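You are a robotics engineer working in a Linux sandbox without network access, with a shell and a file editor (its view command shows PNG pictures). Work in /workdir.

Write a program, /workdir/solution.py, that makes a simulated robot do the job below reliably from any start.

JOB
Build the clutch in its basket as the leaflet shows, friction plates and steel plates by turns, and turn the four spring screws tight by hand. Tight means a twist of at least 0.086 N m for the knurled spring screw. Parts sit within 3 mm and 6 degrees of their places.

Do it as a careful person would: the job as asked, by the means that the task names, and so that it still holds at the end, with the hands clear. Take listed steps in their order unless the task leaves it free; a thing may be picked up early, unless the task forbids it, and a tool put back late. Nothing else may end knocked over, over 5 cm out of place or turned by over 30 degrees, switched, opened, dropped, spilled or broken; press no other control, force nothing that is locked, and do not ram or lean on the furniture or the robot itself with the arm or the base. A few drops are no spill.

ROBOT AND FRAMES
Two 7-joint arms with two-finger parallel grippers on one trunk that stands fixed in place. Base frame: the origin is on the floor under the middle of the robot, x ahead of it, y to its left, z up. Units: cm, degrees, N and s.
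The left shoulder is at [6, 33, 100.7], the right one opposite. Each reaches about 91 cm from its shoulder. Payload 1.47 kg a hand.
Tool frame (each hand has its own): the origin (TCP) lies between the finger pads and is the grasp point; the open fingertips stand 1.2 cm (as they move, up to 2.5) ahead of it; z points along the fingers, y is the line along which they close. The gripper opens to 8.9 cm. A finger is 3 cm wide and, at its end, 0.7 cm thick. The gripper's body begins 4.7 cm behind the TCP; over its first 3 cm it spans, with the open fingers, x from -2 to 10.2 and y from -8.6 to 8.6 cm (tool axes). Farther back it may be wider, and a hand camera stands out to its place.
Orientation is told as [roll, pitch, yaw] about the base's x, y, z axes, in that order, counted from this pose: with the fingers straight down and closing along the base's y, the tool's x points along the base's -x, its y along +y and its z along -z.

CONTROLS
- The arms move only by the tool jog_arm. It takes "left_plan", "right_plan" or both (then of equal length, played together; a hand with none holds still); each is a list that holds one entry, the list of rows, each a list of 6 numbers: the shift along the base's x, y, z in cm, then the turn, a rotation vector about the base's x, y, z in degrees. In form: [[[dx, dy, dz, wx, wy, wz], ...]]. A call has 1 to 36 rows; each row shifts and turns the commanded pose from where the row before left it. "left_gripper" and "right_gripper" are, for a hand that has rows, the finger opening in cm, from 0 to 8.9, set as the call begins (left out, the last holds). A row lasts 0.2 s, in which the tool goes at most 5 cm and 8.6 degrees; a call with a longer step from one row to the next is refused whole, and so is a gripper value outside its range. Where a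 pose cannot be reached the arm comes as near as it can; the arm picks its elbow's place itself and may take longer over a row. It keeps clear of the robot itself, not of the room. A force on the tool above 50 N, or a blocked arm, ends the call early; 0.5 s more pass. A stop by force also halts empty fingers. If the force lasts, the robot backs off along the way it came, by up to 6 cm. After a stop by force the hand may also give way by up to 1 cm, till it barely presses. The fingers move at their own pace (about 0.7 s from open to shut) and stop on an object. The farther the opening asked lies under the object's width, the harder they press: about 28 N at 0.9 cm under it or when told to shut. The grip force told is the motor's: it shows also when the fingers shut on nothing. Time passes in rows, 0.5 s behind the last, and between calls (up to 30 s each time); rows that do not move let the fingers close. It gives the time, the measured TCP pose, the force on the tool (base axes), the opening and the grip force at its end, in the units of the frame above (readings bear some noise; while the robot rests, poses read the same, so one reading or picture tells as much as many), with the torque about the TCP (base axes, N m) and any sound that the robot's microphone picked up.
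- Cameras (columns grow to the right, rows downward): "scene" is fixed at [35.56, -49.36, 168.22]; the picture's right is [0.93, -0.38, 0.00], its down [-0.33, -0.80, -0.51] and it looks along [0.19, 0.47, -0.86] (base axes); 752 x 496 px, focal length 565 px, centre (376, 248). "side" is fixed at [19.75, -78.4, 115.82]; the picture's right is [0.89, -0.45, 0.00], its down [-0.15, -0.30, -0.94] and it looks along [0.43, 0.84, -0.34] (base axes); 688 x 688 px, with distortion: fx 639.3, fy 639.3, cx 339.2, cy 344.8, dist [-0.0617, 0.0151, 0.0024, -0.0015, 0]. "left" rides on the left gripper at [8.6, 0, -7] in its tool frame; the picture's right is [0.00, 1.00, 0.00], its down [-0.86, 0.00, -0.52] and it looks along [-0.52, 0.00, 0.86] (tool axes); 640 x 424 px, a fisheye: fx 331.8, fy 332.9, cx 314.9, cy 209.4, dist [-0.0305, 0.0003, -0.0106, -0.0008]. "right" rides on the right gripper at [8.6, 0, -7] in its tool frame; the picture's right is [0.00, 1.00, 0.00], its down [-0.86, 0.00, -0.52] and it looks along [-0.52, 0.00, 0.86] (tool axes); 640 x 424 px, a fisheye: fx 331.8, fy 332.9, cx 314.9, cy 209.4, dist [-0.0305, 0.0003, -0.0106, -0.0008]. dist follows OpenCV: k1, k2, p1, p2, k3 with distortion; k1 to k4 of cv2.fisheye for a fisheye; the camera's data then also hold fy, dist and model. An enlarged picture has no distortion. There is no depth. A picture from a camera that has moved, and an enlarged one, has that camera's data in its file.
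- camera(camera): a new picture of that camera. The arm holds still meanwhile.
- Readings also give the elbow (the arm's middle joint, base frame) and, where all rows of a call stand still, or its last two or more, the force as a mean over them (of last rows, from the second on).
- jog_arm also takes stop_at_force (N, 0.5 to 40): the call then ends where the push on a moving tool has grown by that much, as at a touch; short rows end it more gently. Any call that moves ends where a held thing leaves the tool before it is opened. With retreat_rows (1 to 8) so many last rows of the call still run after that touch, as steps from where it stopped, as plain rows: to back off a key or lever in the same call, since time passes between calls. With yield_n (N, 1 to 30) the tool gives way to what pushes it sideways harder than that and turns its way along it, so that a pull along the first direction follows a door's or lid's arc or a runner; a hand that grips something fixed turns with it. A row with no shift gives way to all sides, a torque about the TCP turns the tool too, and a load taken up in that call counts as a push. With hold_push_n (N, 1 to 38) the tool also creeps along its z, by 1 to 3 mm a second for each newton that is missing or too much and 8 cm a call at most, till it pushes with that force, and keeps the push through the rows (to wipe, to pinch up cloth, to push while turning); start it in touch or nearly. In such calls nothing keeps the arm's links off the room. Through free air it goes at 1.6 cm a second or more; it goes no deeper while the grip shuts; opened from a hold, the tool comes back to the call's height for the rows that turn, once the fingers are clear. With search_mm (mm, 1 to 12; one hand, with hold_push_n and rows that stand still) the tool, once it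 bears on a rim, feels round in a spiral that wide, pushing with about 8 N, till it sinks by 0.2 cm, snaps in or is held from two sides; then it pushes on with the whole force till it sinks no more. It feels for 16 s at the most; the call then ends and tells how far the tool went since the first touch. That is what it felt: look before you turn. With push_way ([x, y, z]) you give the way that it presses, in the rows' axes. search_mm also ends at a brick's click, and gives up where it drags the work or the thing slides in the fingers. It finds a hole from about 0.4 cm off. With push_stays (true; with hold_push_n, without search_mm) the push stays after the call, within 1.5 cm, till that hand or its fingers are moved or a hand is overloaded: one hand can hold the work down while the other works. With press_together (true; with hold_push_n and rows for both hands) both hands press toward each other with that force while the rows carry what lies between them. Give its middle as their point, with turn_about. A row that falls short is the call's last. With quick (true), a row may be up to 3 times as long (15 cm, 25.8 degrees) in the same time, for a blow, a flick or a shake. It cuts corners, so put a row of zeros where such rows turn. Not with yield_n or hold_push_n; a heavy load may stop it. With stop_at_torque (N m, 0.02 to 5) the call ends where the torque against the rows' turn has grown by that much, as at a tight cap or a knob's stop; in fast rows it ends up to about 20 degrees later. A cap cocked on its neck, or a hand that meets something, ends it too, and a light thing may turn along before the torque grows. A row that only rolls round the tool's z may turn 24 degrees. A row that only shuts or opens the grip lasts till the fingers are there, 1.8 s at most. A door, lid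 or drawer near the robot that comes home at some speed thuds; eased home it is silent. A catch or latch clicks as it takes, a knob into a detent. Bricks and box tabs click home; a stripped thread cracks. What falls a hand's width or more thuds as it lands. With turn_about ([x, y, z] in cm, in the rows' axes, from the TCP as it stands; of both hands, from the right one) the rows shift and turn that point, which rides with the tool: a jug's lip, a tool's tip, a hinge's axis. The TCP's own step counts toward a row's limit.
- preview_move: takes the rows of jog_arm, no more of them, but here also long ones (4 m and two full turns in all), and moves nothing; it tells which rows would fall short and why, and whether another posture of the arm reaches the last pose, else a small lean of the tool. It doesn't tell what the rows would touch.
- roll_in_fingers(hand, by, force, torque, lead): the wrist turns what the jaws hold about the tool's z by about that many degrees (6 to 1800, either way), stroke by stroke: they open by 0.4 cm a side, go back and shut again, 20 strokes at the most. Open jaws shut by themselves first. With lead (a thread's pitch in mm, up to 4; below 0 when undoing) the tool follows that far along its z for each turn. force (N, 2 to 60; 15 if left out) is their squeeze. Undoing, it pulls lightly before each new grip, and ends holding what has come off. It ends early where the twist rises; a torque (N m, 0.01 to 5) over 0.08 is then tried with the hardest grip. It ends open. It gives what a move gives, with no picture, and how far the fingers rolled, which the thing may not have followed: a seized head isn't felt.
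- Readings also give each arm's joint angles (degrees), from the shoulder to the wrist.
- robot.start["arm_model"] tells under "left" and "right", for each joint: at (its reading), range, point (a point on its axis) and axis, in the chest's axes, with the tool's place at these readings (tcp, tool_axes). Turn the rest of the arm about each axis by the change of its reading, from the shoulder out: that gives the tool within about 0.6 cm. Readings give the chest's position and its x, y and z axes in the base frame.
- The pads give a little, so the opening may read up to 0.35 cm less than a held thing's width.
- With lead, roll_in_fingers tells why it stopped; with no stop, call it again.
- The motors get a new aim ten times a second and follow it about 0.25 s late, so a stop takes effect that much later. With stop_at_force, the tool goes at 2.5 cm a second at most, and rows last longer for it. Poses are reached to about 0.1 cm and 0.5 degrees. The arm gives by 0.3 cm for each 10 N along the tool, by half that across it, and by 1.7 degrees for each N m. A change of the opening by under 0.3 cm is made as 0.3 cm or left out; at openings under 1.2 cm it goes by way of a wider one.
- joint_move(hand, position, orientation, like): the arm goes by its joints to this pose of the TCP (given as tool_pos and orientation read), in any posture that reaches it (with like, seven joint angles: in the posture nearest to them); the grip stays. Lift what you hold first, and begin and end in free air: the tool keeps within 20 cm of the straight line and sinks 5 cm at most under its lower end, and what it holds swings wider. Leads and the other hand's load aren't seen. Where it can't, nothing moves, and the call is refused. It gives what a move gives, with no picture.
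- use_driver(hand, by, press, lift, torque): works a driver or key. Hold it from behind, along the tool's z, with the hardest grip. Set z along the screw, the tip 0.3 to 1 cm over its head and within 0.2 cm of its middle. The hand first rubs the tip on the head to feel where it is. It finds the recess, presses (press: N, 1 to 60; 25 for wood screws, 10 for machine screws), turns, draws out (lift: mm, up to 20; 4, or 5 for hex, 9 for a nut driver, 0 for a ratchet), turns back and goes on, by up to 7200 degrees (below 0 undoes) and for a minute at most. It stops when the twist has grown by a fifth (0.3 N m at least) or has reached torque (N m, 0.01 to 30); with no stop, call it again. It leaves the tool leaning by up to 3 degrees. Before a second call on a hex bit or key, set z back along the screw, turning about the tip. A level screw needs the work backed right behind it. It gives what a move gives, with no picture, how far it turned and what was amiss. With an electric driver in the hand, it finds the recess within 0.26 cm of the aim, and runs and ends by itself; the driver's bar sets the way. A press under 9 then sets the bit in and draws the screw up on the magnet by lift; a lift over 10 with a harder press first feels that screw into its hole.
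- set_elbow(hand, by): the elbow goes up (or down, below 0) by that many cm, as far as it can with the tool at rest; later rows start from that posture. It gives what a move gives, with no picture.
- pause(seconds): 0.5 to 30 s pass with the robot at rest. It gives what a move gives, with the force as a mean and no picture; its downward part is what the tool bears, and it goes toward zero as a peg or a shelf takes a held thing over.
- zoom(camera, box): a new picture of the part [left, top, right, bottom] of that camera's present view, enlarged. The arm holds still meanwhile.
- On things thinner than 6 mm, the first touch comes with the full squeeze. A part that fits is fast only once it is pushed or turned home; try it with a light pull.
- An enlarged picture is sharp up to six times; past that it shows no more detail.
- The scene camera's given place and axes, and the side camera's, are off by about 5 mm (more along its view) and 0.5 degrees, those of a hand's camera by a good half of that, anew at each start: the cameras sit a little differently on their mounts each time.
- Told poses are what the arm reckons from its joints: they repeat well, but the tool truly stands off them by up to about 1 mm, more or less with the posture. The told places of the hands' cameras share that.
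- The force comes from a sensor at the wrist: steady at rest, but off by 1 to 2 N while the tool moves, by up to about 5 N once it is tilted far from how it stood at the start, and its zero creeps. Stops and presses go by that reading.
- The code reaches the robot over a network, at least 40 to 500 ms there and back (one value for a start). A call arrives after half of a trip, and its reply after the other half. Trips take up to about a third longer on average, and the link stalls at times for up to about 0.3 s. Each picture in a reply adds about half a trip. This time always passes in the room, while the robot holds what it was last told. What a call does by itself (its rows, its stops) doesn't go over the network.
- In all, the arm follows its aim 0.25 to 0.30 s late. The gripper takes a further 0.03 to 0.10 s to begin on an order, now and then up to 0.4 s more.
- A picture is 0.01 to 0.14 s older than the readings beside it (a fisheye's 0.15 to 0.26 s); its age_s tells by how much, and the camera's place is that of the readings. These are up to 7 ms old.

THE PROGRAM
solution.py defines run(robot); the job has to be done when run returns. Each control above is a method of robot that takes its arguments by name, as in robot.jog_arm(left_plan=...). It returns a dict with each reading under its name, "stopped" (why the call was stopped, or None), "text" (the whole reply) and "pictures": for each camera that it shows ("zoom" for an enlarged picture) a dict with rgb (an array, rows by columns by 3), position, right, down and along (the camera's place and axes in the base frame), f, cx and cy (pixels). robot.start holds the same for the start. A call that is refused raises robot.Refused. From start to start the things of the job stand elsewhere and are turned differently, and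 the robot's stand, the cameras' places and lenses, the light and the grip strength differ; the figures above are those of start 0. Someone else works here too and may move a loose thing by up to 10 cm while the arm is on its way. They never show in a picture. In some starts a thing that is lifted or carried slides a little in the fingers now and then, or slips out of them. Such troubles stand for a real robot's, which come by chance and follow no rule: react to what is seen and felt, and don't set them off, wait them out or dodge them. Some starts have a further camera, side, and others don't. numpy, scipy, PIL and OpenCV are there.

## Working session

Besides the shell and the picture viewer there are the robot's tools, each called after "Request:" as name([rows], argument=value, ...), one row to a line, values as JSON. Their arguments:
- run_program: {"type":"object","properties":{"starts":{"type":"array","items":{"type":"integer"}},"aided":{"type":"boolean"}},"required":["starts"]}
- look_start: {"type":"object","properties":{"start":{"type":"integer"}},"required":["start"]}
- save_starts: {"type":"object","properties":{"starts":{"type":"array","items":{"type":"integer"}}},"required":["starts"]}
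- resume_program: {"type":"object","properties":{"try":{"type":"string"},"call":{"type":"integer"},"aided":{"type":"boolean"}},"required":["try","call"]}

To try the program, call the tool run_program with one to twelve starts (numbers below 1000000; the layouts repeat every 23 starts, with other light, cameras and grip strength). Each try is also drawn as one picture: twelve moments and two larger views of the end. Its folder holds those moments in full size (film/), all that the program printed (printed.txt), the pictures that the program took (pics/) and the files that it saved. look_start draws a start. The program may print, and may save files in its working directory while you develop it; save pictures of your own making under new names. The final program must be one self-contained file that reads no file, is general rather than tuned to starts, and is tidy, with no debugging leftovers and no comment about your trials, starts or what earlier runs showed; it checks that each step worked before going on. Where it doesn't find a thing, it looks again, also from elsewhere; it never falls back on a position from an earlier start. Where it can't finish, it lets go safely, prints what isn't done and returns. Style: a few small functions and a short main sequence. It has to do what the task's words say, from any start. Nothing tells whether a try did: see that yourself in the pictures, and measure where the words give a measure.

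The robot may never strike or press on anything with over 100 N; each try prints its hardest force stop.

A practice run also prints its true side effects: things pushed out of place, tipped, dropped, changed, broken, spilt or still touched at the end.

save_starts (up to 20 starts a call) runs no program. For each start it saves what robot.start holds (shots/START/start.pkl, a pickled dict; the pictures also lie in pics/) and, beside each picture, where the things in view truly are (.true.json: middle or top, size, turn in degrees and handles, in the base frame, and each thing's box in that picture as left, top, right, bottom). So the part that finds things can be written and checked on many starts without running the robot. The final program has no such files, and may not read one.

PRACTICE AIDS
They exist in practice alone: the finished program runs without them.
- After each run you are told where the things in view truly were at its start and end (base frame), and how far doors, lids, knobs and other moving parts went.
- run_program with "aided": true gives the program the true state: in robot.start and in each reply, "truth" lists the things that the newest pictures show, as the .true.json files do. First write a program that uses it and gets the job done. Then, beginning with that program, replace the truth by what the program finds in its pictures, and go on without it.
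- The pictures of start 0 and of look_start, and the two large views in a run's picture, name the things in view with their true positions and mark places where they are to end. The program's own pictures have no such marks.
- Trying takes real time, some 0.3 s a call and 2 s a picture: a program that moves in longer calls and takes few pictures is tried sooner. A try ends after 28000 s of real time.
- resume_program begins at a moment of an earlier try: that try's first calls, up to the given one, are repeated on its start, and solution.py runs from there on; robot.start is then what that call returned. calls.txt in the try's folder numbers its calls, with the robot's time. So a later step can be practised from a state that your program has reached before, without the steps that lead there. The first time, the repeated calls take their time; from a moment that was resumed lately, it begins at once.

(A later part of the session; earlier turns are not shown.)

View /tmp/v/a.png

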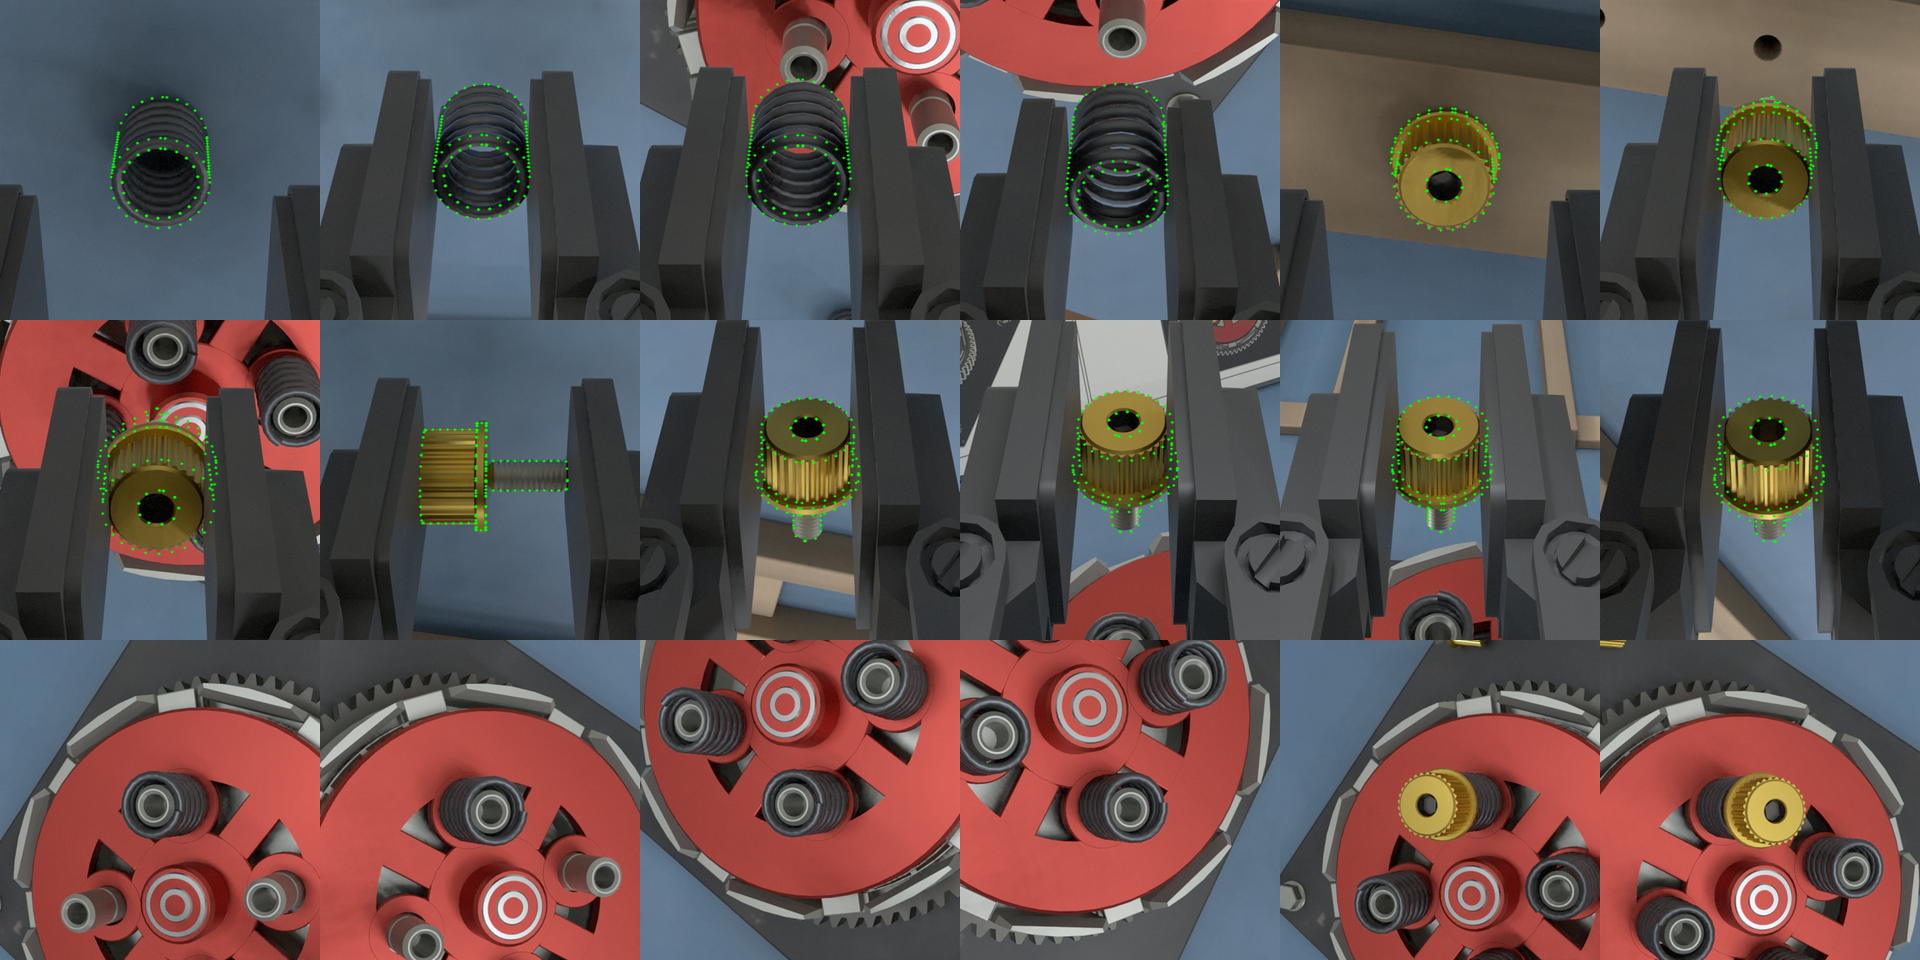

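```bash
cd /workdir && wc -l src/*.py && cat src/a_head.py src/b_hand.py src/c_view.py src/d_fit.py
```

```text
   93 src/a_head.py
  130 src/b_hand.py
   67 src/c_view.py
   83 src/d_fit.py
  168 src/e_parts.py
   62 src/f_basket.py
  103 src/g_motion.py
   75 src/h_search.py
  114 src/i_handle.py
   70 src/j_main.py
  965 total
"""Builds the clutch: five plates, the pressure plate, four springs and four hand-tight screws.

Lengths are in cm, angles in degrees, poses are 4 x 4 matrices in the base frame.
"""
import itertools
from collections import namedtuple
from functools import cached_property, lru_cache

import cv2
import numpy as np
from scipy import ndimage
from scipy.optimize import least_squares
from scipy.spatial.transform import Rotation

X, Y, Z = np.eye(3)


class Trouble(Exception):
    """A step did not work."""


# ---------------------------------------------------------------- geometry

def unit(v):
    return v / np.linalg.norm(v, axis=-1, keepdims=True)


def heading(angle):
    """Level unit vector(s) at an angle from the base's x."""
    a = np.radians(angle)
    return np.stack([np.cos(a), np.sin(a), 0 * a], -1)


def bearing(v):
    return np.degrees(np.arctan2(v[1], v[0]))


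def wrap(angle, period=360):
    return (angle + period / 2) % period - period / 2


def angle_between(a, b):
    return np.degrees(np.arccos(np.clip(a @ b, -1, 1)))


def pose(shift=(0, 0, 0), turn=(0, 0, 0)):
    """The pose made of a shift and a rotation vector."""
    T = np.eye(4)
    T[:3, :3] = cv2.Rodrigues(np.radians(np.array(turn, float)))[0]
    T[:3, 3] = shift
    return T


def frame(origin, z, x=X):
    """The pose at origin with this z axis, and its x axis as near to x as can be."""
    if abs(unit(z) @ unit(x)) > 0.9999:
        x = np.roll(x, 1)
    y = unit(np.cross(z, x))
    T = pose(origin)
    T[:3, :3] = np.c_[np.cross(y, unit(z)), y, unit(z)]
    return T


def apply(T, points):
    return points @ T[:3, :3].T + T[:3, 3]


def inverse(T):
    return np.linalg.inv(T)


def step_between(A, B):
    """Shift and rotation vector, in the base's axes, that lead from pose A to pose B."""
    turn = Rotation.from_matrix(B[:3, :3] @ A[:3, :3].T).as_rotvec(degrees=True)
    return np.r_[B[:3, 3] - A[:3, 3], turn]


def distance(A, B):
    return np.linalg.norm(A[:3, 3] - B[:3, 3])


def tilt(T):
    return angle_between(T[:3, 2], Z)


def raised(T, height):
    return pose(Z * height) @ T


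def lattice(xs, ys, zs):
    return np.array(list(itertools.product(xs, ys, zs)), float)


# ---------------------------------------------------------------- the hands

FINGERS_DOWN = pose(turn=(0, 180, 0))
FINGER = 0.7


def fingertip(opening):
    """How far the fingertips stand ahead of the TCP."""
    return np.sqrt(5.47 ** 2 - (opening / 2 - 0.9) ** 2) - 2.95


def pad_outline(opening):
    """Points round the edge of one finger's pad, on both of its faces."""
    edge = [(1.1, 0), (1.38, 0.12), (1.5, 0.4), (0.55, 0), (0, 0)]
    edge += [(1.5, back) for back in (0.9, 1.4, 2, 2.6, 3.3, 4)]
    return np.array([(sign * x, opening / 2 + out, fingertip(opening) - back)
                     for x, back in edge for sign in (1, -1) for out in (0, FINGER / 2, FINGER)])


@lru_cache
def hand_points(opening):
    """Points on the outside of the whole gripper, in the tool frame."""
    half, tip = opening / 2, fingertip(opening)
    side = np.vstack([
        pad_outline(opening),
        lattice((-0.6, 0, 0.6), [half + 1.35], tip - np.array([0.8, 1.5, 2.5, 3.5])),
        lattice((-1.4, 1.4), [half + 0.3, half + 1.8], [tip - 4.4]),
        lattice((-0.8, 0.8), [5.1 + 0.42 * opening], [-3.9]),
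        lattice((-2.3, 0, 2.3), (0, 1.7, 3.4, 5), [-4.5]),
        lattice((-3.2, 3.2), (0, 2.5, 5), (-8, -12)),
        lattice((-4.4, 0, 4.4), (0, 5.5), (-16, -20, -25)),
        lattice([-6.4], (0, 2.1), (-7.4, -9.5, -11.8)),
        lattice((7, 9, 11), (0, 1.7), (-6.3, -10))])
    return np.vstack([side, side * [1, -1, 1]])


class Hand:
    """One arm with its gripper and its camera."""

    def __init__(self, robot, side, bench):
        self.robot, self.side, self.bench = robot, side, bench
        self.arm = {key: np.array(value) for key, value in robot.start["arm_model"][side].items()}
        self.chest = np.array(robot.start["chest position"])
        self.shoulder = self.chest + self.arm["point"][0]
        self.read(robot.start)
        picture = robot.start["pictures"][side]
        self.camera = inverse(self.pose) @ frame(picture["position"], np.array(picture["along"]), np.array(picture["right"]))
        colours = picture["rgb"].reshape(-1, 3).astype(float)
        self.table_colour = np.median(colours[colours[:, 2] > 1.2 * colours[:, 0] + 8], axis=0)
        self.first_view = View(picture, self)
        self.basket = raised(self.pose, -35)

    def read(self, reply):
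        told = Rotation.from_euler("xyz", reply[self.side + "_orientation"], degrees=True)
        self.pose = pose(reply[self.side + "_tool_pos"], told.as_rotvec(degrees=True)) @ FINGERS_DOWN
        self.joints = np.array(reply[self.side + "_joint angles"])
        self.opening = reply[self.side + "_opening"]
        self.force = np.array(reply[self.side + "_contact_force"])
        return reply

    def chain(self, joints):
        """The tool's pose, the joints' axes and points on them, at these joint angles."""
        T, axes, points = pose(self.chest), [], []
        for axis, point, angle in zip(self.arm["axis"], self.arm["point"], joints - self.arm["at"]):
            axes.append(T[:3, :3] @ axis)
            points.append(apply(T, point))
            T = T @ pose(point, axis * angle) @ pose(-point)
        tool = frame(self.arm["tcp"], self.arm["tool_axes"][2], self.arm["tool_axes"][0])
        return T @ tool, np.array(axes), np.array(points)

    def stretch(self, T):
        """Distance from the shoulder to the wrist with the tool at T."""
        flange = T[:3, 3] - 24.7 * T[:3, 2] - self.shoulder
        along = flange @ T[:3, 2]
        return np.hypot(along, np.sqrt(flange @ flange - along ** 2) - 7.6)

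    def solve(self, T):
        """Elbow-up joint angles for pose T, well within their ranges, or None."""
        if not 24 < self.stretch(T) < 63.8:
            return None
        sense = self.arm["axis"][0][2]
        joints = np.array([sense * bearing(T[:3, 3] - self.shoulder), 30, 0, 80, 0, 50, 0])
        left = inverse(self.chain(joints)[0]) @ T
        joints[6] = sense * bearing([left[0, 0] + left[1, 1], left[1, 0] - left[0, 1]])
        for _ in range(30):
            tool, axes, points = self.chain(joints)
            miss = step_between(tool, T) / np.repeat([30, 57.3], 3)
            if np.linalg.norm(miss) < 2e-3:
                joints = wrap(joints)
                return joints if abs(joints[6]) < 160 and abs(joints[4]) < 130 and joints[5] > -70 else None
            J = np.c_[np.cross(axes, tool[:3, 3] - points) / 30, axes].T * [1, 1, 0, 1, 1, 1, 1]
            change = np.degrees(np.linalg.solve(J.T @ J + 1e-3 * np.eye(7), J.T @ miss))
            joints += change / max(1, abs(change).max() / 20)
            joints[3] = max(joints[3], 28)
        return None

    def jog(self, rows, opening=None, **options):
        """Plays rows; tells whether they ran to their end."""
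        if opening is not None:
            options[self.side + "_gripper"] = float(np.clip(opening, 0, 8.9))
        for first in range(0, len(rows), 36):
            options[self.side + "_plan"] = [np.array(rows[first:first + 36], float).tolist()]
            if self.read(self.robot.jog_arm(**options))["stopped"]:
                return False
        return True

    def follow(self, path, opening=None, pace=3.0, **options):
        """Goes through poses on straight lines, at pace cm a row, and eases into the last."""
        rows = []
        for A, B in zip([self.pose] + path, path):
            step = step_between(A, B)
            count = int(max(np.linalg.norm(step[:3]) / pace, np.linalg.norm(step[3:]) / 8.4)) + 1
            rows += [step / count] * count
        return self.jog(rows[:-1] + [rows[-1] * part for part in (0.7, 0.3, 0, 0, 0)], opening, **options)

    def set_fingers(self, opening):
        self.jog([np.zeros(6)], opening)

    def look(self, point=None, radius=None):
        """A whole picture, or an enlarged one of what lies within radius of point."""
        if point is None:
            return View(self.robot.camera(camera=self.side)["pictures"][self.side], self)
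        ball = point + radius * unit(lattice(*[(-1, 0.01, 1)] * 3))
        rim = self.first_view.pixels(apply(inverse(self.pose @ self.camera), ball))
        size = self.first_view.rgb.shape[1::-1]
        low = np.clip(rim.min(0), 0, np.subtract(size, 40))
        box = np.r_[low, np.clip(rim.max(0), low + 40, size)].astype(int).tolist()
        return View(self.robot.zoom(camera=self.side, box=box)["pictures"]["zoom"], self)


# ---------------------------------------------------------------- pictures

class View:
    """A picture of a hand's camera, with its projection and the materials that it shows."""

    def __init__(self, picture, hand):
        self.picture, self.hand, self.rgb = picture, hand, picture["rgb"]
        self.tool, self.opening = hand.pose, hand.opening

    @property
    def pose(self):
        return self.tool @ self.hand.camera

    def pixels(self, seen):
        """Pixel coordinates of points given in the camera's frame."""
        p = self.picture
        off_axis = np.hypot(seen[..., :1], seen[..., 1:2]) + 1e-9
        if p.get("model") == "fisheye":
            angle = np.minimum(np.arctan2(off_axis, seen[..., 2:]), 1.3)
            scale = angle * np.polyval([*p["dist"][::-1], 1], angle ** 2) / off_axis
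        else:
            scale = 1 / np.maximum(seen[..., 2:], 0.1)
        return seen[..., :2] * scale * [p["f"], p.get("fy", p["f"])] + [p["cx"] - 0.5, p["cy"] - 0.5]

    def project(self, points):
        return self.pixels(apply(inverse(self.pose), points))

    def sample(self, image, points, outside=0):
        """The values that an image of this view has at a 2D array of points."""
        where = self.project(points).astype(np.float32)
        return cv2.remap(np.asarray(image, np.float32), where, None, cv2.INTER_LINEAR, borderValue=[outside] * 3)

    def relative(self, floor):
        """How much warmer, yellower and brighter than the table each pixel is, on a log scale."""
        light = cv2.GaussianBlur(self.rgb.astype(np.float32), (0, 0), 1)
        r, g, b = np.log((light + floor) / (self.hand.table_colour + floor)).transpose(2, 0, 1)
        return r - g, g - b, g

    @cached_property
    def tones(self):
        return np.dstack(self.relative(20)).astype(np.float32) * np.float32([1, 1, 0.4])

    def fingers(self):
        """A mask of the hand's own fingers."""
        mask = np.zeros(self.rgb.shape[:2], np.uint8)
        for sign in (1, -1):
            pad = np.vstack([pad_outline(self.opening) + shift for shift in lattice((-0.2, 0.2), (-0.2, 0.7), [0.2])])
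            corners = self.project(apply(self.tool, pad * [1, sign, 1])).astype(np.int32)
            cv2.fillConvexPoly(mask, cv2.convexHull(corners), 1)
        return mask > 0

    @cached_property
    def shows(self):
        """A mask for each material, told apart by how its colour differs from the table's."""
        warm, yellow, g = self.relative(4)
        b = g - yellow
        bluish = (warm + yellow < 0.24) & (b > -1.3)
        span = int(3.2 * self.picture["f"] / max(self.pose[2, 3] - self.hand.basket[2, 3], 12))
        dark = b < ndimage.grey_closing(np.where(bluish, b, -9), size=span) - 0.42
        gold = (yellow > 0.8) & (yellow > warm + 0.3)
        wood = (warm + yellow > 0.72) & (warm < 0.58) & ~gold
        lining = (warm > 0.58) & (warm < 1.05) & (yellow > 0.4) & ~gold
        steel = (abs(warm + yellow - 0.46) < 0.22) & (g > -0.3)
        return {"table": bluish & ~dark, "dark": dark & (warm + yellow < 0.7) & ~self.fingers(),
                "gold": gold, "red": warm > 1.05, "lining": lining, "steel": steel, "flat": wood | lining | steel}


# ---------------------------------------------------------------- fitting models to pictures
# An outline has a row for each of its points: the point and the edge's direction there.
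# A stiffness holds a fit back along and about the fitted thing's own x, y and z.

LOOSE = np.repeat([0.003, 0.0002], 3)
UPRIGHT = np.array([0.003, 0.003, 0.01, 0.05, 0.05, 0.0002])
LYING = np.array([0.03, 0.003, 0.003, 0.0002, 0.01, 0.05])
PINCHED = np.array([0.01, 0.01, 0.01, 0.002, 0.0004, 0.0004])


def arc(radius, angles, centre=(0, 0, 0)):
    angles = np.array(angles, float)
    return np.c_[centre + radius * heading(angles), heading(angles + 90)]


def segment(a, b, count):
    return np.c_[np.linspace(a, b, count), np.tile(unit(np.subtract(b, a)), (count, 1))]


def around(count, *pieces, first=0):
    """Outline pieces, repeated evenly round the z axis."""
    rows = np.vstack(pieces).reshape(-1, 3)
    return np.vstack([apply(pose(turn=Z * (first + 360 * k / count)), rows) for k in range(count)]).reshape(-1, 6)


def solid_outline(cylinders, eye):
    """What shows of a stack of cylinders (bottom, top, radius) from a point: rims and flanks."""
    rows = []
    for low, high, radius in cylinders:
        rows += [arc(radius, np.arange(0, 360, 12 / radius), Z * height) for height in (low, high)]
        flank = np.degrees(np.arccos(min(1, radius / np.hypot(*eye[:2]))))
        for side in radius * heading(bearing(eye) + np.array([flank, -flank])):
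            rows.append(segment(side + Z * low, side + Z * high, int((high - low) / 0.14) + 2)[1:-1])
    rows = np.vstack(rows)
    rays = rows[:, None, :3] + unit(eye - rows[:, None, :3]) * np.arange(0.06, 3, 0.06)[:, None]
    out, up = np.hypot(rays[..., 0], rays[..., 1]), rays[..., 2]
    hidden = [((out < radius - 0.02) & (up > low + 0.01) & (up < high - 0.01)).any(1) for low, high, radius in cylinders]
    return rows[~np.any(hidden, axis=0)]


def find_edges(view, outline, T, reach):
    """Looks across an outline at pose T for the best edge within reach.

    Gives the outline's points that have one and, in the camera's frame, the normals of the
    planes through the camera and those edges.
    """
    seen = inverse(view.pose) @ T
    points, along = apply(seen, outline[:, :3]), outline[:, 3:] @ seen[:3, :3].T
    across, steps = unit(np.cross(along, points)), np.linspace(-reach, reach, 41)
    where = view.pixels(points[:, None] + steps[:, None] * across[:, None]).astype(np.float32)
    profile = cv2.remap(view.tones, where, None, cv2.INTER_LINEAR, borderMode=cv2.BORDER_REPLICATE)
    blur = max(1.5, 30 * seen[2, 3] / view.picture["f"] / reach)
    contrast = np.linalg.norm(ndimage.gaussian_filter1d(profile, blur, axis=1, order=1, mode="nearest"), axis=2) * blur
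    best = (contrast * (1 - 0.5 * (steps / reach) ** 2)).argmax(1)
    found = (contrast.max(1) > 0.016) & (abs(where[:, 20] / view.rgb.shape[1::-1] - 0.5) < 0.49).all(1)
    return outline[found, :3], unit(np.cross(along, points + steps[best, None] * across))[found]


def edge_misses(T, views, edges):
    return np.concatenate([(apply(inverse(view.pose) @ T, points) * normals).sum(1)
                           for view, (points, normals) in zip(views, edges)])


def fit(shape, views, T, reaches, stiffness=LOOSE):
    """Lays a shape on the pictures' edges, from pose T on; gives its pose and the share of its outline that fits.

    The shape gives its outline as seen from a point.
    """
    start, step = T, np.zeros(6)
    for reach in reaches:
        outlines = [shape(apply(inverse(T), view.pose[:3, 3])) for view in views]
        edges = [find_edges(view, outline, T, reach) for view, outline in zip(views, outlines)]
        step = least_squares(lambda s: np.r_[edge_misses(start @ pose(s[:3], s[3:]), views, edges), np.tile(s * stiffness, 20)],
                             step, loss="cauchy", f_scale=reach / 5, x_scale=np.repeat([1, 15], 3), max_nfev=6).x
        T = start @ pose(step[:3], step[3:])
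    return T, np.sum(abs(edge_misses(T, views, edges)) < reach / 2.7) / sum(map(len, outlines))


def best_fit(shape, views, starts, reaches):
    """The best of the fits from several starts, each a pose and a stiffness."""
    return max((fit(shape, views, T, reaches, stiffness) for T, stiffness in starts), key=lambda found: found[1])
```

```bash
cd /workdir && cat src/e_parts.py src/f_basket.py
```

```text
# ---------------------------------------------------------------- the clutch and its parts
# The basket's frame stands on the table under its middle. A plate's frame lies in its top
# face, a spring's in its middle, a screw's under its flange; z is their axis, upward when built in.

ALL_ROUND = np.arange(0, 360, 20)
POSTS = 2.7 * heading(np.array([45, 135, 315, 225]))
POST_TOP = 7.4
LEAFLET_HALF = 21
BASE_OUTLINE = around(4, segment([8.5, -8, 0.7], [8.5, 8, 0.7], 25))
HUB_OUTLINE = np.vstack([
    around(4, arc(0.316, ALL_ROUND, [2.7, 0, POST_TOP]), arc(0.55, ALL_ROUND, [2.7, 0, POST_TOP]), first=45),
    arc(3.54, np.arange(0, 360, 6), Z * 4.75), arc(1.31, ALL_ROUND, Z * 3.73)])

Grip = namedtuple("Grip", "cost pose width")


def pinches(turns, lean, level, width, aside=0, back=0, cost=0):
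    """Grips across a part's axis, all round it, with the tool leaning from that axis.

    The axis passes between the pads at this level, aside of their middle and back from their end.
    """
    tool = pose(Z * level, Y * lean) @ FINGERS_DOWN @ pose([-aside, 0, back - fingertip(width)])
    return [Grip(cost, pose(turn=Z * turn) @ tool, width) for turn in turns]


def end_pinches(turns, leans, level, width):
    """Grips from a part's top end; a leaning pad is set aside, so that its low corner stays near that level."""
    return [grip for lean in leans for sign in {np.sign(lean), -np.sign(lean)} for grip in pinches(
        turns, sign * lean, level + 0.5 * np.tan(np.radians(lean)), width, -0.65 * sign, cost=lean / 20)]


class Plate:
    """A flat part with a ring of its material to be spotted by."""
    radius, spread, drop = 6.1, 11, 2.2
    hull, face = arc(6.1, ALL_ROUND, -Z * 0.8)[:, :3], arc(4.9, range(0, 360, 7))[:, :3]

    def shape(self, eye):
        return self.outline

    def lying(self, point, course):
        return pose(point + Z * self.thickness, Z * course)

    def guesses(self, point, table):
        return [(pose(point, Z * yaw), LOOSE) for yaw in np.arange(0, self.period, 7.5)]

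    def landings(self):
        """Poses, told from its seat, in which it may come to rest there: home, caught all round or on one side."""
        caught = [pose(Z * up, Z * self.period * turn) for up in (0.9, 1.8) for turn in (-0.25, 0, 0.25, 0.5)]
        return [np.eye(4)] + caught + [pose(Z * 0.6, 7 * heading(way)) for way in range(0, 360, 45)]

    def lies_in(self, T):
        """Whether pose T, told from a seat, is that seat."""
        return np.hypot(*T[:2, 3]) < 0.3 and abs(T[2, 3]) < 0.25 and tilt(T) < 2.5


class Ring(Plate):
    """A plate that is held from inside, by spreading the fingers."""
    approach, hold, release = -1.0, 0.4, -0.4
    band = 4.45, 5.35

    def grips(self, T, table):
        depth = min(T[2, 3] - table - 0.05, self.thickness + 0.25)
        return [grip for lean in (0, 7, -7, 13, -13) for turns, width in self.holds for grip in pinches(
            turns, lean, -depth - abs(lean) / 100, width, cost=abs(lean) / 7)]


class FrictionPlate(Ring):
    name, material, side, period, thickness = "friction plate", "lining", "left", 45, 0.3
    holds = [(np.arange(0, 360, 5), 6.72)]
    outline = around(
        8, arc(4.33, np.arange(0, 45, 9)), arc(5.45, (12, 19, 26, 33)), segment([6.04, -0.4, 0], [6.04, 0.4, 0], 2),
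        segment([5.6, 0.59, 0], [5.9, 0.59, 0], 3), segment([5.6, -0.59, 0], [5.9, -0.59, 0], 3))


class SteelPlate(Ring):
    name, material, side, period, thickness = "steel plate", "steel", "right", 30, 0.13
    holds = [(np.arange(0, 360, 30), 6.56), (np.arange(15, 360, 30), 6.5)]
    outline = around(
        12, arc(5.45, (0, 7.5, 15, 22.5)), arc(4.34, (10, 15, 20)), segment([3.99, -0.15, 0], [3.99, 0.15, 0], 2),
        segment([4.08, 0.3, 0], [4.24, 0.3, 0], 2), segment([4.08, -0.3, 0], [4.24, -0.3, 0], 2))


class PressurePlate(Plate):
    name, material, side, period = "pressure plate", "red", "left", 90
    approach, hold, release = 1.4, -1.0, 0.35
    band, thickness = (4.3, 5.35), 0.75
    outline = around(4, arc(5.44, np.arange(0, 90, 5)), arc(0.6, ALL_ROUND, [2.7, 0, 0.05]),
                     arc(0.9, (0, 18, 36, 54, 72), Z * 1.3), first=45)

    def grips(self, T, table):
        return end_pinches(range(45, 360, 90), (0, 12), 0.45, 2.2)


class SmallPart:
    """A round part that may stand or lie."""
    radius, spread, drop, period = 1.7, 22, 0.6, 10
    approach, hold, release = 1.2, -1.0, 0.8
    side, band = "right", (0, 0.9)
    hull = lattice((-1, 1), (-1, 1), (-1.5, 1.1))
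    turns = np.arange(0, 360, 10)

    def shape(self, eye):
        return solid_outline(self.cylinders, eye)

    def landings(self):
        leaning = [pose(self.foot, 13 * heading(way)) @ pose(-self.foot) for way in range(0, 360, 60)]
        return [pose(Z * up) for up in (0, -0.6, 0.6)] + leaning

    def lying(self, point, course):
        """The pose in which it lies on the table at this point; its x is up."""
        return frame(point + Z * self.lying_height, heading(course) - Z * self.lying_slope, Z)


class Spring(SmallPart):
    name, material = "spring", "dark"
    cylinders = [(-1.05, 1.05, 0.88), (1.04, 1.05, 0.68)]
    face, foot = np.vstack([arc(0.78, ALL_ROUND, Z * height)[:, :3] for height in (-0.8, 1)]), -Z
    lying_height, lying_slope = 0.88, 0

    def guesses(self, point, table):
        ground = np.r_[point[:2], table]
        return ([(pose(ground + Z * height), UPRIGHT) for height in (1.1, point[2] - table)]
                + [(self.lying(ground, course), LYING) for course in range(-90, 90, 20)])

    def grips(self, T, table):
        return (end_pinches(self.turns, (0, 12, 22), 0.25, 1.75)
                + [grip for sign in (1, -1) for grip in pinches(self.turns, 90 * sign, 0.2, 1.75, -1.5 * sign, 0.55, 1)])

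    def lies_in(self, T):
        return np.hypot(*T[:2, 3]) < 0.4 and abs(T[2, 3]) < 0.4 and tilt(T) < 12


class Screw(SmallPart):
    name, material = "screw", "gold"
    cylinders = [(-1.5, 0, 0.27), (0, 0.175, 0.975), (0.175, 1.15, 0.85), (1.14, 1.15, 0.31)]
    lying_height, lying_slope = 0.97, 0.14
    face, foot = np.vstack([arc(0.7, ALL_ROUND, Z * height)[:, :3] for height in (0.3, 0.7)]), -Z * 1.55

    def guesses(self, point, table):
        ground = np.r_[point[:2], table]
        return ([(pose(point - Z * down), UPRIGHT) for down in (0.3, 0.7, 1.1)]
                + [(frame(ground + Z * 1.15, -Z), UPRIGHT)]
                + [(self.lying(ground - 0.5 * heading(course), course), LYING) for course in range(0, 360, 15)])

    def grips(self, T, table):
        """By the head, clear of the flange; the costlier grips, also by the shank or end to end, only serve to move it."""
        grips = end_pinches(self.turns, (0, 12, 22), 0.35, 1.68)
        for sign in (1, -1):
            grips += pinches(self.turns, 90 * sign, 0.42, 1.68, -1.5 * sign, 0.45, 1)
            for lean in (98, 115, 130):
                level = 0.35 + 0.53 * np.tan(np.radians(lean - 90))
                grips += pinches(self.turns, lean * sign, level, 1.68, -1.5 * sign, 0.7, lean / 40)
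            for lean in (130, 145):
                grips += pinches(self.turns, lean * sign, -0.7, 0.56, -0.9 * sign, cost=5)
            for lean in (0, 15, 30, 42):
                across = pose(-Z * 0.2, Y * 90) @ pose(turn=Z * 90 * sign)
                grips += [Grip(4 + lean / 20, across @ grip.pose, 2.7) for side in (1, -1)
                          for grip in pinches([0], side * lean, -0.3, 2.7, -0.8 * side)]
        return grips

    def lies_in(self, T):
        tip = apply(T, self.foot) - self.foot
        return np.hypot(*tip[:2]) < 0.35 and tip[2] < 0.3 and tilt(T) < 25


FRICTION, STEEL, PRESSURE, SPRING, SCREW = FrictionPlate(), SteelPlate(), PressurePlate(), Spring(), Screw()


# ---------------------------------------------------------------- finding the basket

def level_grid(centre, half, step):
    """A square of points about centre, as a 2D array."""
    ticks = np.arange(-half, half + step / 2, step)
    return lattice(ticks, ticks, [0]).reshape(len(ticks), len(ticks), 3) + centre


def share(image, window):
    """For each place, the mean of an image over a window about it."""
    return cv2.filter2D(image, -1, window / np.float32(window.sum()), borderType=cv2.BORDER_CONSTANT)


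def spot_basket(views):
    """The likeliest pose of the basket's square base: not table, with table round it."""
    best, window = (0, None), level_grid(0, 10.4, 0.4)
    for height in np.arange(66, 84.0, 1.5):
        grid = level_grid([58, 5, height + 0.8], 48, 0.4)
        bare = [view.sample(view.shows["table"], grid) for view in views]
        for yaw in range(-45, 45, 5):
            size = abs(apply(pose(turn=-Z * yaw), window)).max(-1)
            score = sum(share(each, abs(size - 9.2) < 0.7) - share(each, abs(size - 7.6) < 0.7) for each in bare)
            if score.max() > best[0]:
                best = score.max(), pose(grid.reshape(-1, 3)[score.argmax()] - Z * 0.8, Z * yaw)
    return best[1] if best[0] > 0.4 * len(views) else None


def spot_leaflet(views, basket):
    """The middle of the leaflet's foot, in the basket's frame: a strip where the table ends."""
    grid = level_grid(X * 20, 33, 0.3)
    bare = np.max([view.sample(view.shows["table"], apply(basket, grid)) for view in views], axis=0)
    x, y, _ = level_grid(0, 24, 0.3).transpose(2, 0, 1)
    foot = (abs(x - 0.7) < 0.8) & (abs(y) < LEAFLET_HALF)
    score = share(bare, (abs(x) < 1.5) & ~foot) - share(bare, foot)
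    return grid.reshape(-1, 3)[np.argmax(score * (abs(grid - X * 20).max(-1) < 10))]


def calibrate(hand, views, guess):
    """Finds the basket, and how the hand's camera truly sits, from pictures of the basket from several sides."""
    starts = [(guess @ pose(shift), UPRIGHT) for shift in lattice((-1, 1), (-1, 1), (-2, 0, 2))]
    guess = best_fit(lambda eye: BASE_OUTLINE, views, starts, (2, 1.5, 1, 0.7, 0.5))[0]
    told, good, edges = hand.camera, [], []
    for view in views:
        base = fit(lambda eye: BASE_OUTLINE, [view], guess, (1, 0.7, 0.5), UPRIGHT)[0]
        starts = [(base @ pose(shift), UPRIGHT) for shift in lattice((-0.2, 0, 0.2), (-0.2, 0, 0.2), [0])]
        T, quality = best_fit(lambda eye: HUB_OUTLINE, [view], starts, (0.2, 0.12, 0.08))
        if quality > 0.55:
            good.append(view)
            edges.append(find_edges(view, HUB_OUTLINE, T, 0.08))
    if len(good) < 3:
        return False

    def residuals(x):
        hand.camera, hand.basket = told @ pose(x[:3], x[3:6]), frame(guess[:3, 3] + x[6:9], Z, heading(x[9]))
        return np.r_[edge_misses(hand.basket, good, edges), np.tile(x[:6] * 0.04, 200)]

    x = np.r_[np.zeros(9), bearing(guess[:3, 0])]
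    for scale in (0.4, 0.04):
        x = least_squares(residuals, x, loss="cauchy", f_scale=scale).x
    return np.mean(abs(residuals(x)[:-1200]) < 0.06) > 0.6
```

```bash
cd /workdir && cat src/g_motion.py src/h_search.py
```

```text
# ---------------------------------------------------------------- moving about the bench

CLUTTER = 3.6
HOVER = 4.5


class Bench:
    """What stands fixed on the table, in the basket's frame: the basket with its parts, the leaflet, the wall."""

    def __init__(self):
        self.leaflet, self.hands, self.pillars = X * 14, [], np.array([[0, 0, 5.8, 4.8]])
        self.add(5.8 * heading(np.arange(0, 360, 12)), 0.45, 5.45)
        self.add(POSTS, 0.55, POST_TOP)
        self.add(lattice((-7.3, 7.3), (-7.3, 7.3), [0]), 0.8, 1.4)

    def add(self, places, radius, top):
        self.pillars = np.vstack([self.pillars, [[x, y, radius, top] for x, y, _ in places]])

    def floor(self, points, margin):
        """How high things reach under these points, or within their margins."""
        x, y, radius, top = self.pillars.T[:, :, None]
        pillars = (top * (np.hypot(points[:, 0] - x, points[:, 1] - y) < radius + margin)).max(0)
        base = 0.8 * (abs(points[:, :2]).max(1) < 8.5 + margin)
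        behind, beside, _ = (points - self.leaflet).T
        leaflet = np.clip(1.4 * (behind + margin + 0.5), 0, 28) * (abs(beside) < LEAFLET_HALF + margin + 0.3)
        return np.max([pillars, base, leaflet, 99 * (behind + margin > 18.5)], axis=0)


def gap(hand, T, opening, clutter=0, load=np.zeros((0, 3))):
    """How much room there is under the gripper and its load with the tool at T."""
    points = hand_points(round(opening, 1))
    margin = np.r_[np.maximum(0.1, 0.05 * (-points[:, 2])), np.full(len(load), 0.8)]
    points = apply(inverse(hand.basket) @ T, np.vstack([points, load]))
    if np.min(points[:, 2] - margin) < clutter:
        return np.min(points[:, 2] - margin) - clutter
    return np.min(points[:, 2] - margin - np.maximum(hand.bench.floor(points, margin), clutter))


def strain(hand, T, opening, clutter=0):
    """How awkward pose T is for the arm; infinite where it is out of reach or would touch something."""
    stretch = hand.stretch(T)
    joints = hand.solve(T) if stretch < 64 and gap(hand, T, opening, clutter) >= 0 else None
    if joints is None or hand.chain(joints)[2][5][2] < hand.basket[2, 3] + 13:
        return np.inf
    return (joints[6] / 150) ** 2 + (joints[4] / 120) ** 2 + max(0, stretch - 58) / 5


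def swing(hand, T, opening=None, load=np.zeros((0, 3))):
    """Takes the tool to pose T joint by joint, in an arc as high as it needs."""
    goal = hand.solve(T)
    if goal is None:
        raise Trouble("a pose is out of reach")
    shares = np.linspace(0, 1, int(max(abs(goal - hand.joints).max() / 6.5, distance(hand.pose, T) / 3.8)) + 3)[1:-1]
    paths = [[hand.chain(hand.joints + (goal - hand.joints) * s - np.eye(7)[1] * lift * min(1, 4 * s, 4 - 4 * s))[0]
              for s in shares] for lift in (0, 3, 7, 12, 20)]
    widest = max(hand.opening, opening or 0)
    path = max(paths, key=lambda path: min(0.5, *(gap(hand, each, widest, CLUTTER, load) for each in path)))
    if not hand.follow(path + [T], opening, pace=4.8):
        raise Trouble("the arm was stopped on its way")
    if abs(hand.joints[2]) > 20:
        hand.read(hand.robot.set_elbow(hand=hand.side, by=15))
    if abs(step_between(hand.pose, T) / np.repeat([0.3, 1], 3)).max() > 1:
        hand.follow([T])


def park(hand):
    outward = heading(25 * np.sign(hand.shoulder[1]))
    T = frame(hand.shoulder + 40 * outward, -Z, outward)
    if distance(hand.pose, T) > 3:
        swing(hand, T)


def travel(hand, T, opening=None, load=np.zeros((0, 3))):
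    """Gets the other arm out of the way, then goes to pose T."""
    for other in hand.bench.hands:
        if other is not hand:
            park(other)
    swing(hand, T, opening, load)


def look_from(hand, point, away, out, across=0, twist=0):
    """Points the open hand at a point from this far away, leaning out and across about so; tells whether it could."""
    about = pose(point, Z * bearing(point - hand.shoulder))
    for more_twist, more_out in itertools.product((0, 35, -35), (0, 10, -10, 20, -20, 30, -35)):
        lean = pose(turn=(across, -out - more_out, 0)) @ pose(turn=Z * (twist + more_twist))
        T = about @ lean @ frame(Z * away, -Z)
        if strain(hand, T, 8.9, CLUTTER + 1) < np.inf:
            travel(hand, T, 8.9)
            return True
    return False


def lower(hand, T, force=5):
    """Goes to pose T, slowly at the end, and stops at a touch; gives how far it is still off."""
    path = [raised(T, height) for height in np.r_[np.arange(hand.pose[2, 3] - T[2, 3] - 0.5, 1.5, -0.5), np.arange(1.4, -0.1, -0.2)]]
    hand.follow([each for each in path if each[2, 3] < hand.pose[2, 3]] or [T], stop_at_force=force)
    return distance(hand.pose, T)


def rise(hand, height=HOVER):
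    return hand.follow([raised(hand.pose, 1), raised(hand.pose, height)], pace=0.8)


# ---------------------------------------------------------------- finding the parts

Found = namedtuple("Found", "hand pose views")


def spot_scores(part, views, grid):
    """For each point of a level grid, how well the part's material fills its band there, and ends there."""
    inner, outer = part.band
    out = np.hypot(*level_grid(0, outer + 1.4, grid[1, 0, 0] - grid[0, 0, 0]).T[:2])
    seen = np.mean([view.sample(view.shows[part.material], grid) for view in views], axis=0) ** 2
    return share(seen, (out >= inner) & (out <= outer)) - 1.5 * share(seen, abs(out - outer - 1) < 0.3)


def candidates(part, view):
    """The places in an overview where such a part seems to lie loose, the likeliest first."""
    hand = view.hand
    grid = level_grid(apply(hand.basket, Z * 1.4), 66, 0.25)
    score = ndimage.gaussian_filter(spot_scores(part, [view], grid), 1)
    points = apply(inverse(hand.basket), grid)
    behind, beside, _ = (points - hand.bench.leaflet).transpose(2, 0, 1)
    loose = (abs(points).max(-1) > 8.5) & ((behind < 0) | (abs(beside) > LEAFLET_HALF)) & (behind < 19)
    near = np.hypot(*(grid - view.pose[:3, 3]).T[:2]).T < 40
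    peaks = (score == ndimage.maximum_filter(score, 9)) & (score > 0.22) & loose & near
    return grid[peaks][np.argsort(-score[peaks])]


def showing(part, views, T):
    """The share of a part's face at pose T that shows its material."""
    return np.mean([view.sample(view.shows[part.material], apply(T, part.face)[None]) for view in views])


def close_views(hand, part, point):
    return [hand.look(point, part.radius + 2.5) for across in (part.spread, -part.spread)
            if look_from(hand, point, 11, 24, across)]


def make_out(part, views, point, starts=()):
    """The pose of the part that close views show near a point, or None."""
    grids = np.array([level_grid(point + Z * height, part.radius + 3.5, 0.12) for height in np.arange(-1, 2.6, 0.25)])
    scores = np.array([spot_scores(part, views, grid) for grid in grids]) * (np.hypot(*(grids - point).T[:2]).T < 2.2)
    if scores.max() > 0.15:
        starts = [*starts, *part.guesses(grids.reshape(-1, 3)[scores.argmax()], views[0].hand.basket[2, 3])]
    if starts:
        T, quality = best_fit(part.shape, views, starts, (0.4, 0.3, 0.2, 0.12, 0.08))
        return T if quality > 0.45 and showing(part, views, T) > 0.4 else None


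def inspect(hand, part, point, starts=(), overviews=()):
    """Looks closely from two sides for the part near a point; gives what it found, or None."""
    views = close_views(hand, part, point)
    T = make_out(part, views, point, starts) if views else None
    return None if T is None else Found(hand, T, views + list(overviews))


def overviews(part):
    """The hands and the places, in the basket's frame, to look from: first on the side where such parts belong."""
    for side, sign in sorted([("left", 1), ("right", -1)], key=lambda each: each[0] != part.side):
        for x, y in ((10, 24), (24, 32), (-2, 4), (4, 42)):
            yield side, np.array([x, sign * y, 0])


def search(bench, part):
    """Looks over the table, from one place after another, till it finds such a part."""
    for side, place in overviews(part):
        hand = next(hand for hand in bench.hands if hand.side == side)
        if not look_from(hand, apply(hand.basket, place), 30, 28):
            continue
        view = hand.look()
        for point in candidates(part, view)[:4]:
            found = inspect(hand, part, point, overviews=[view])
            if found:
                return found
    raise Trouble(f"no {part.name} is to be seen")
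```

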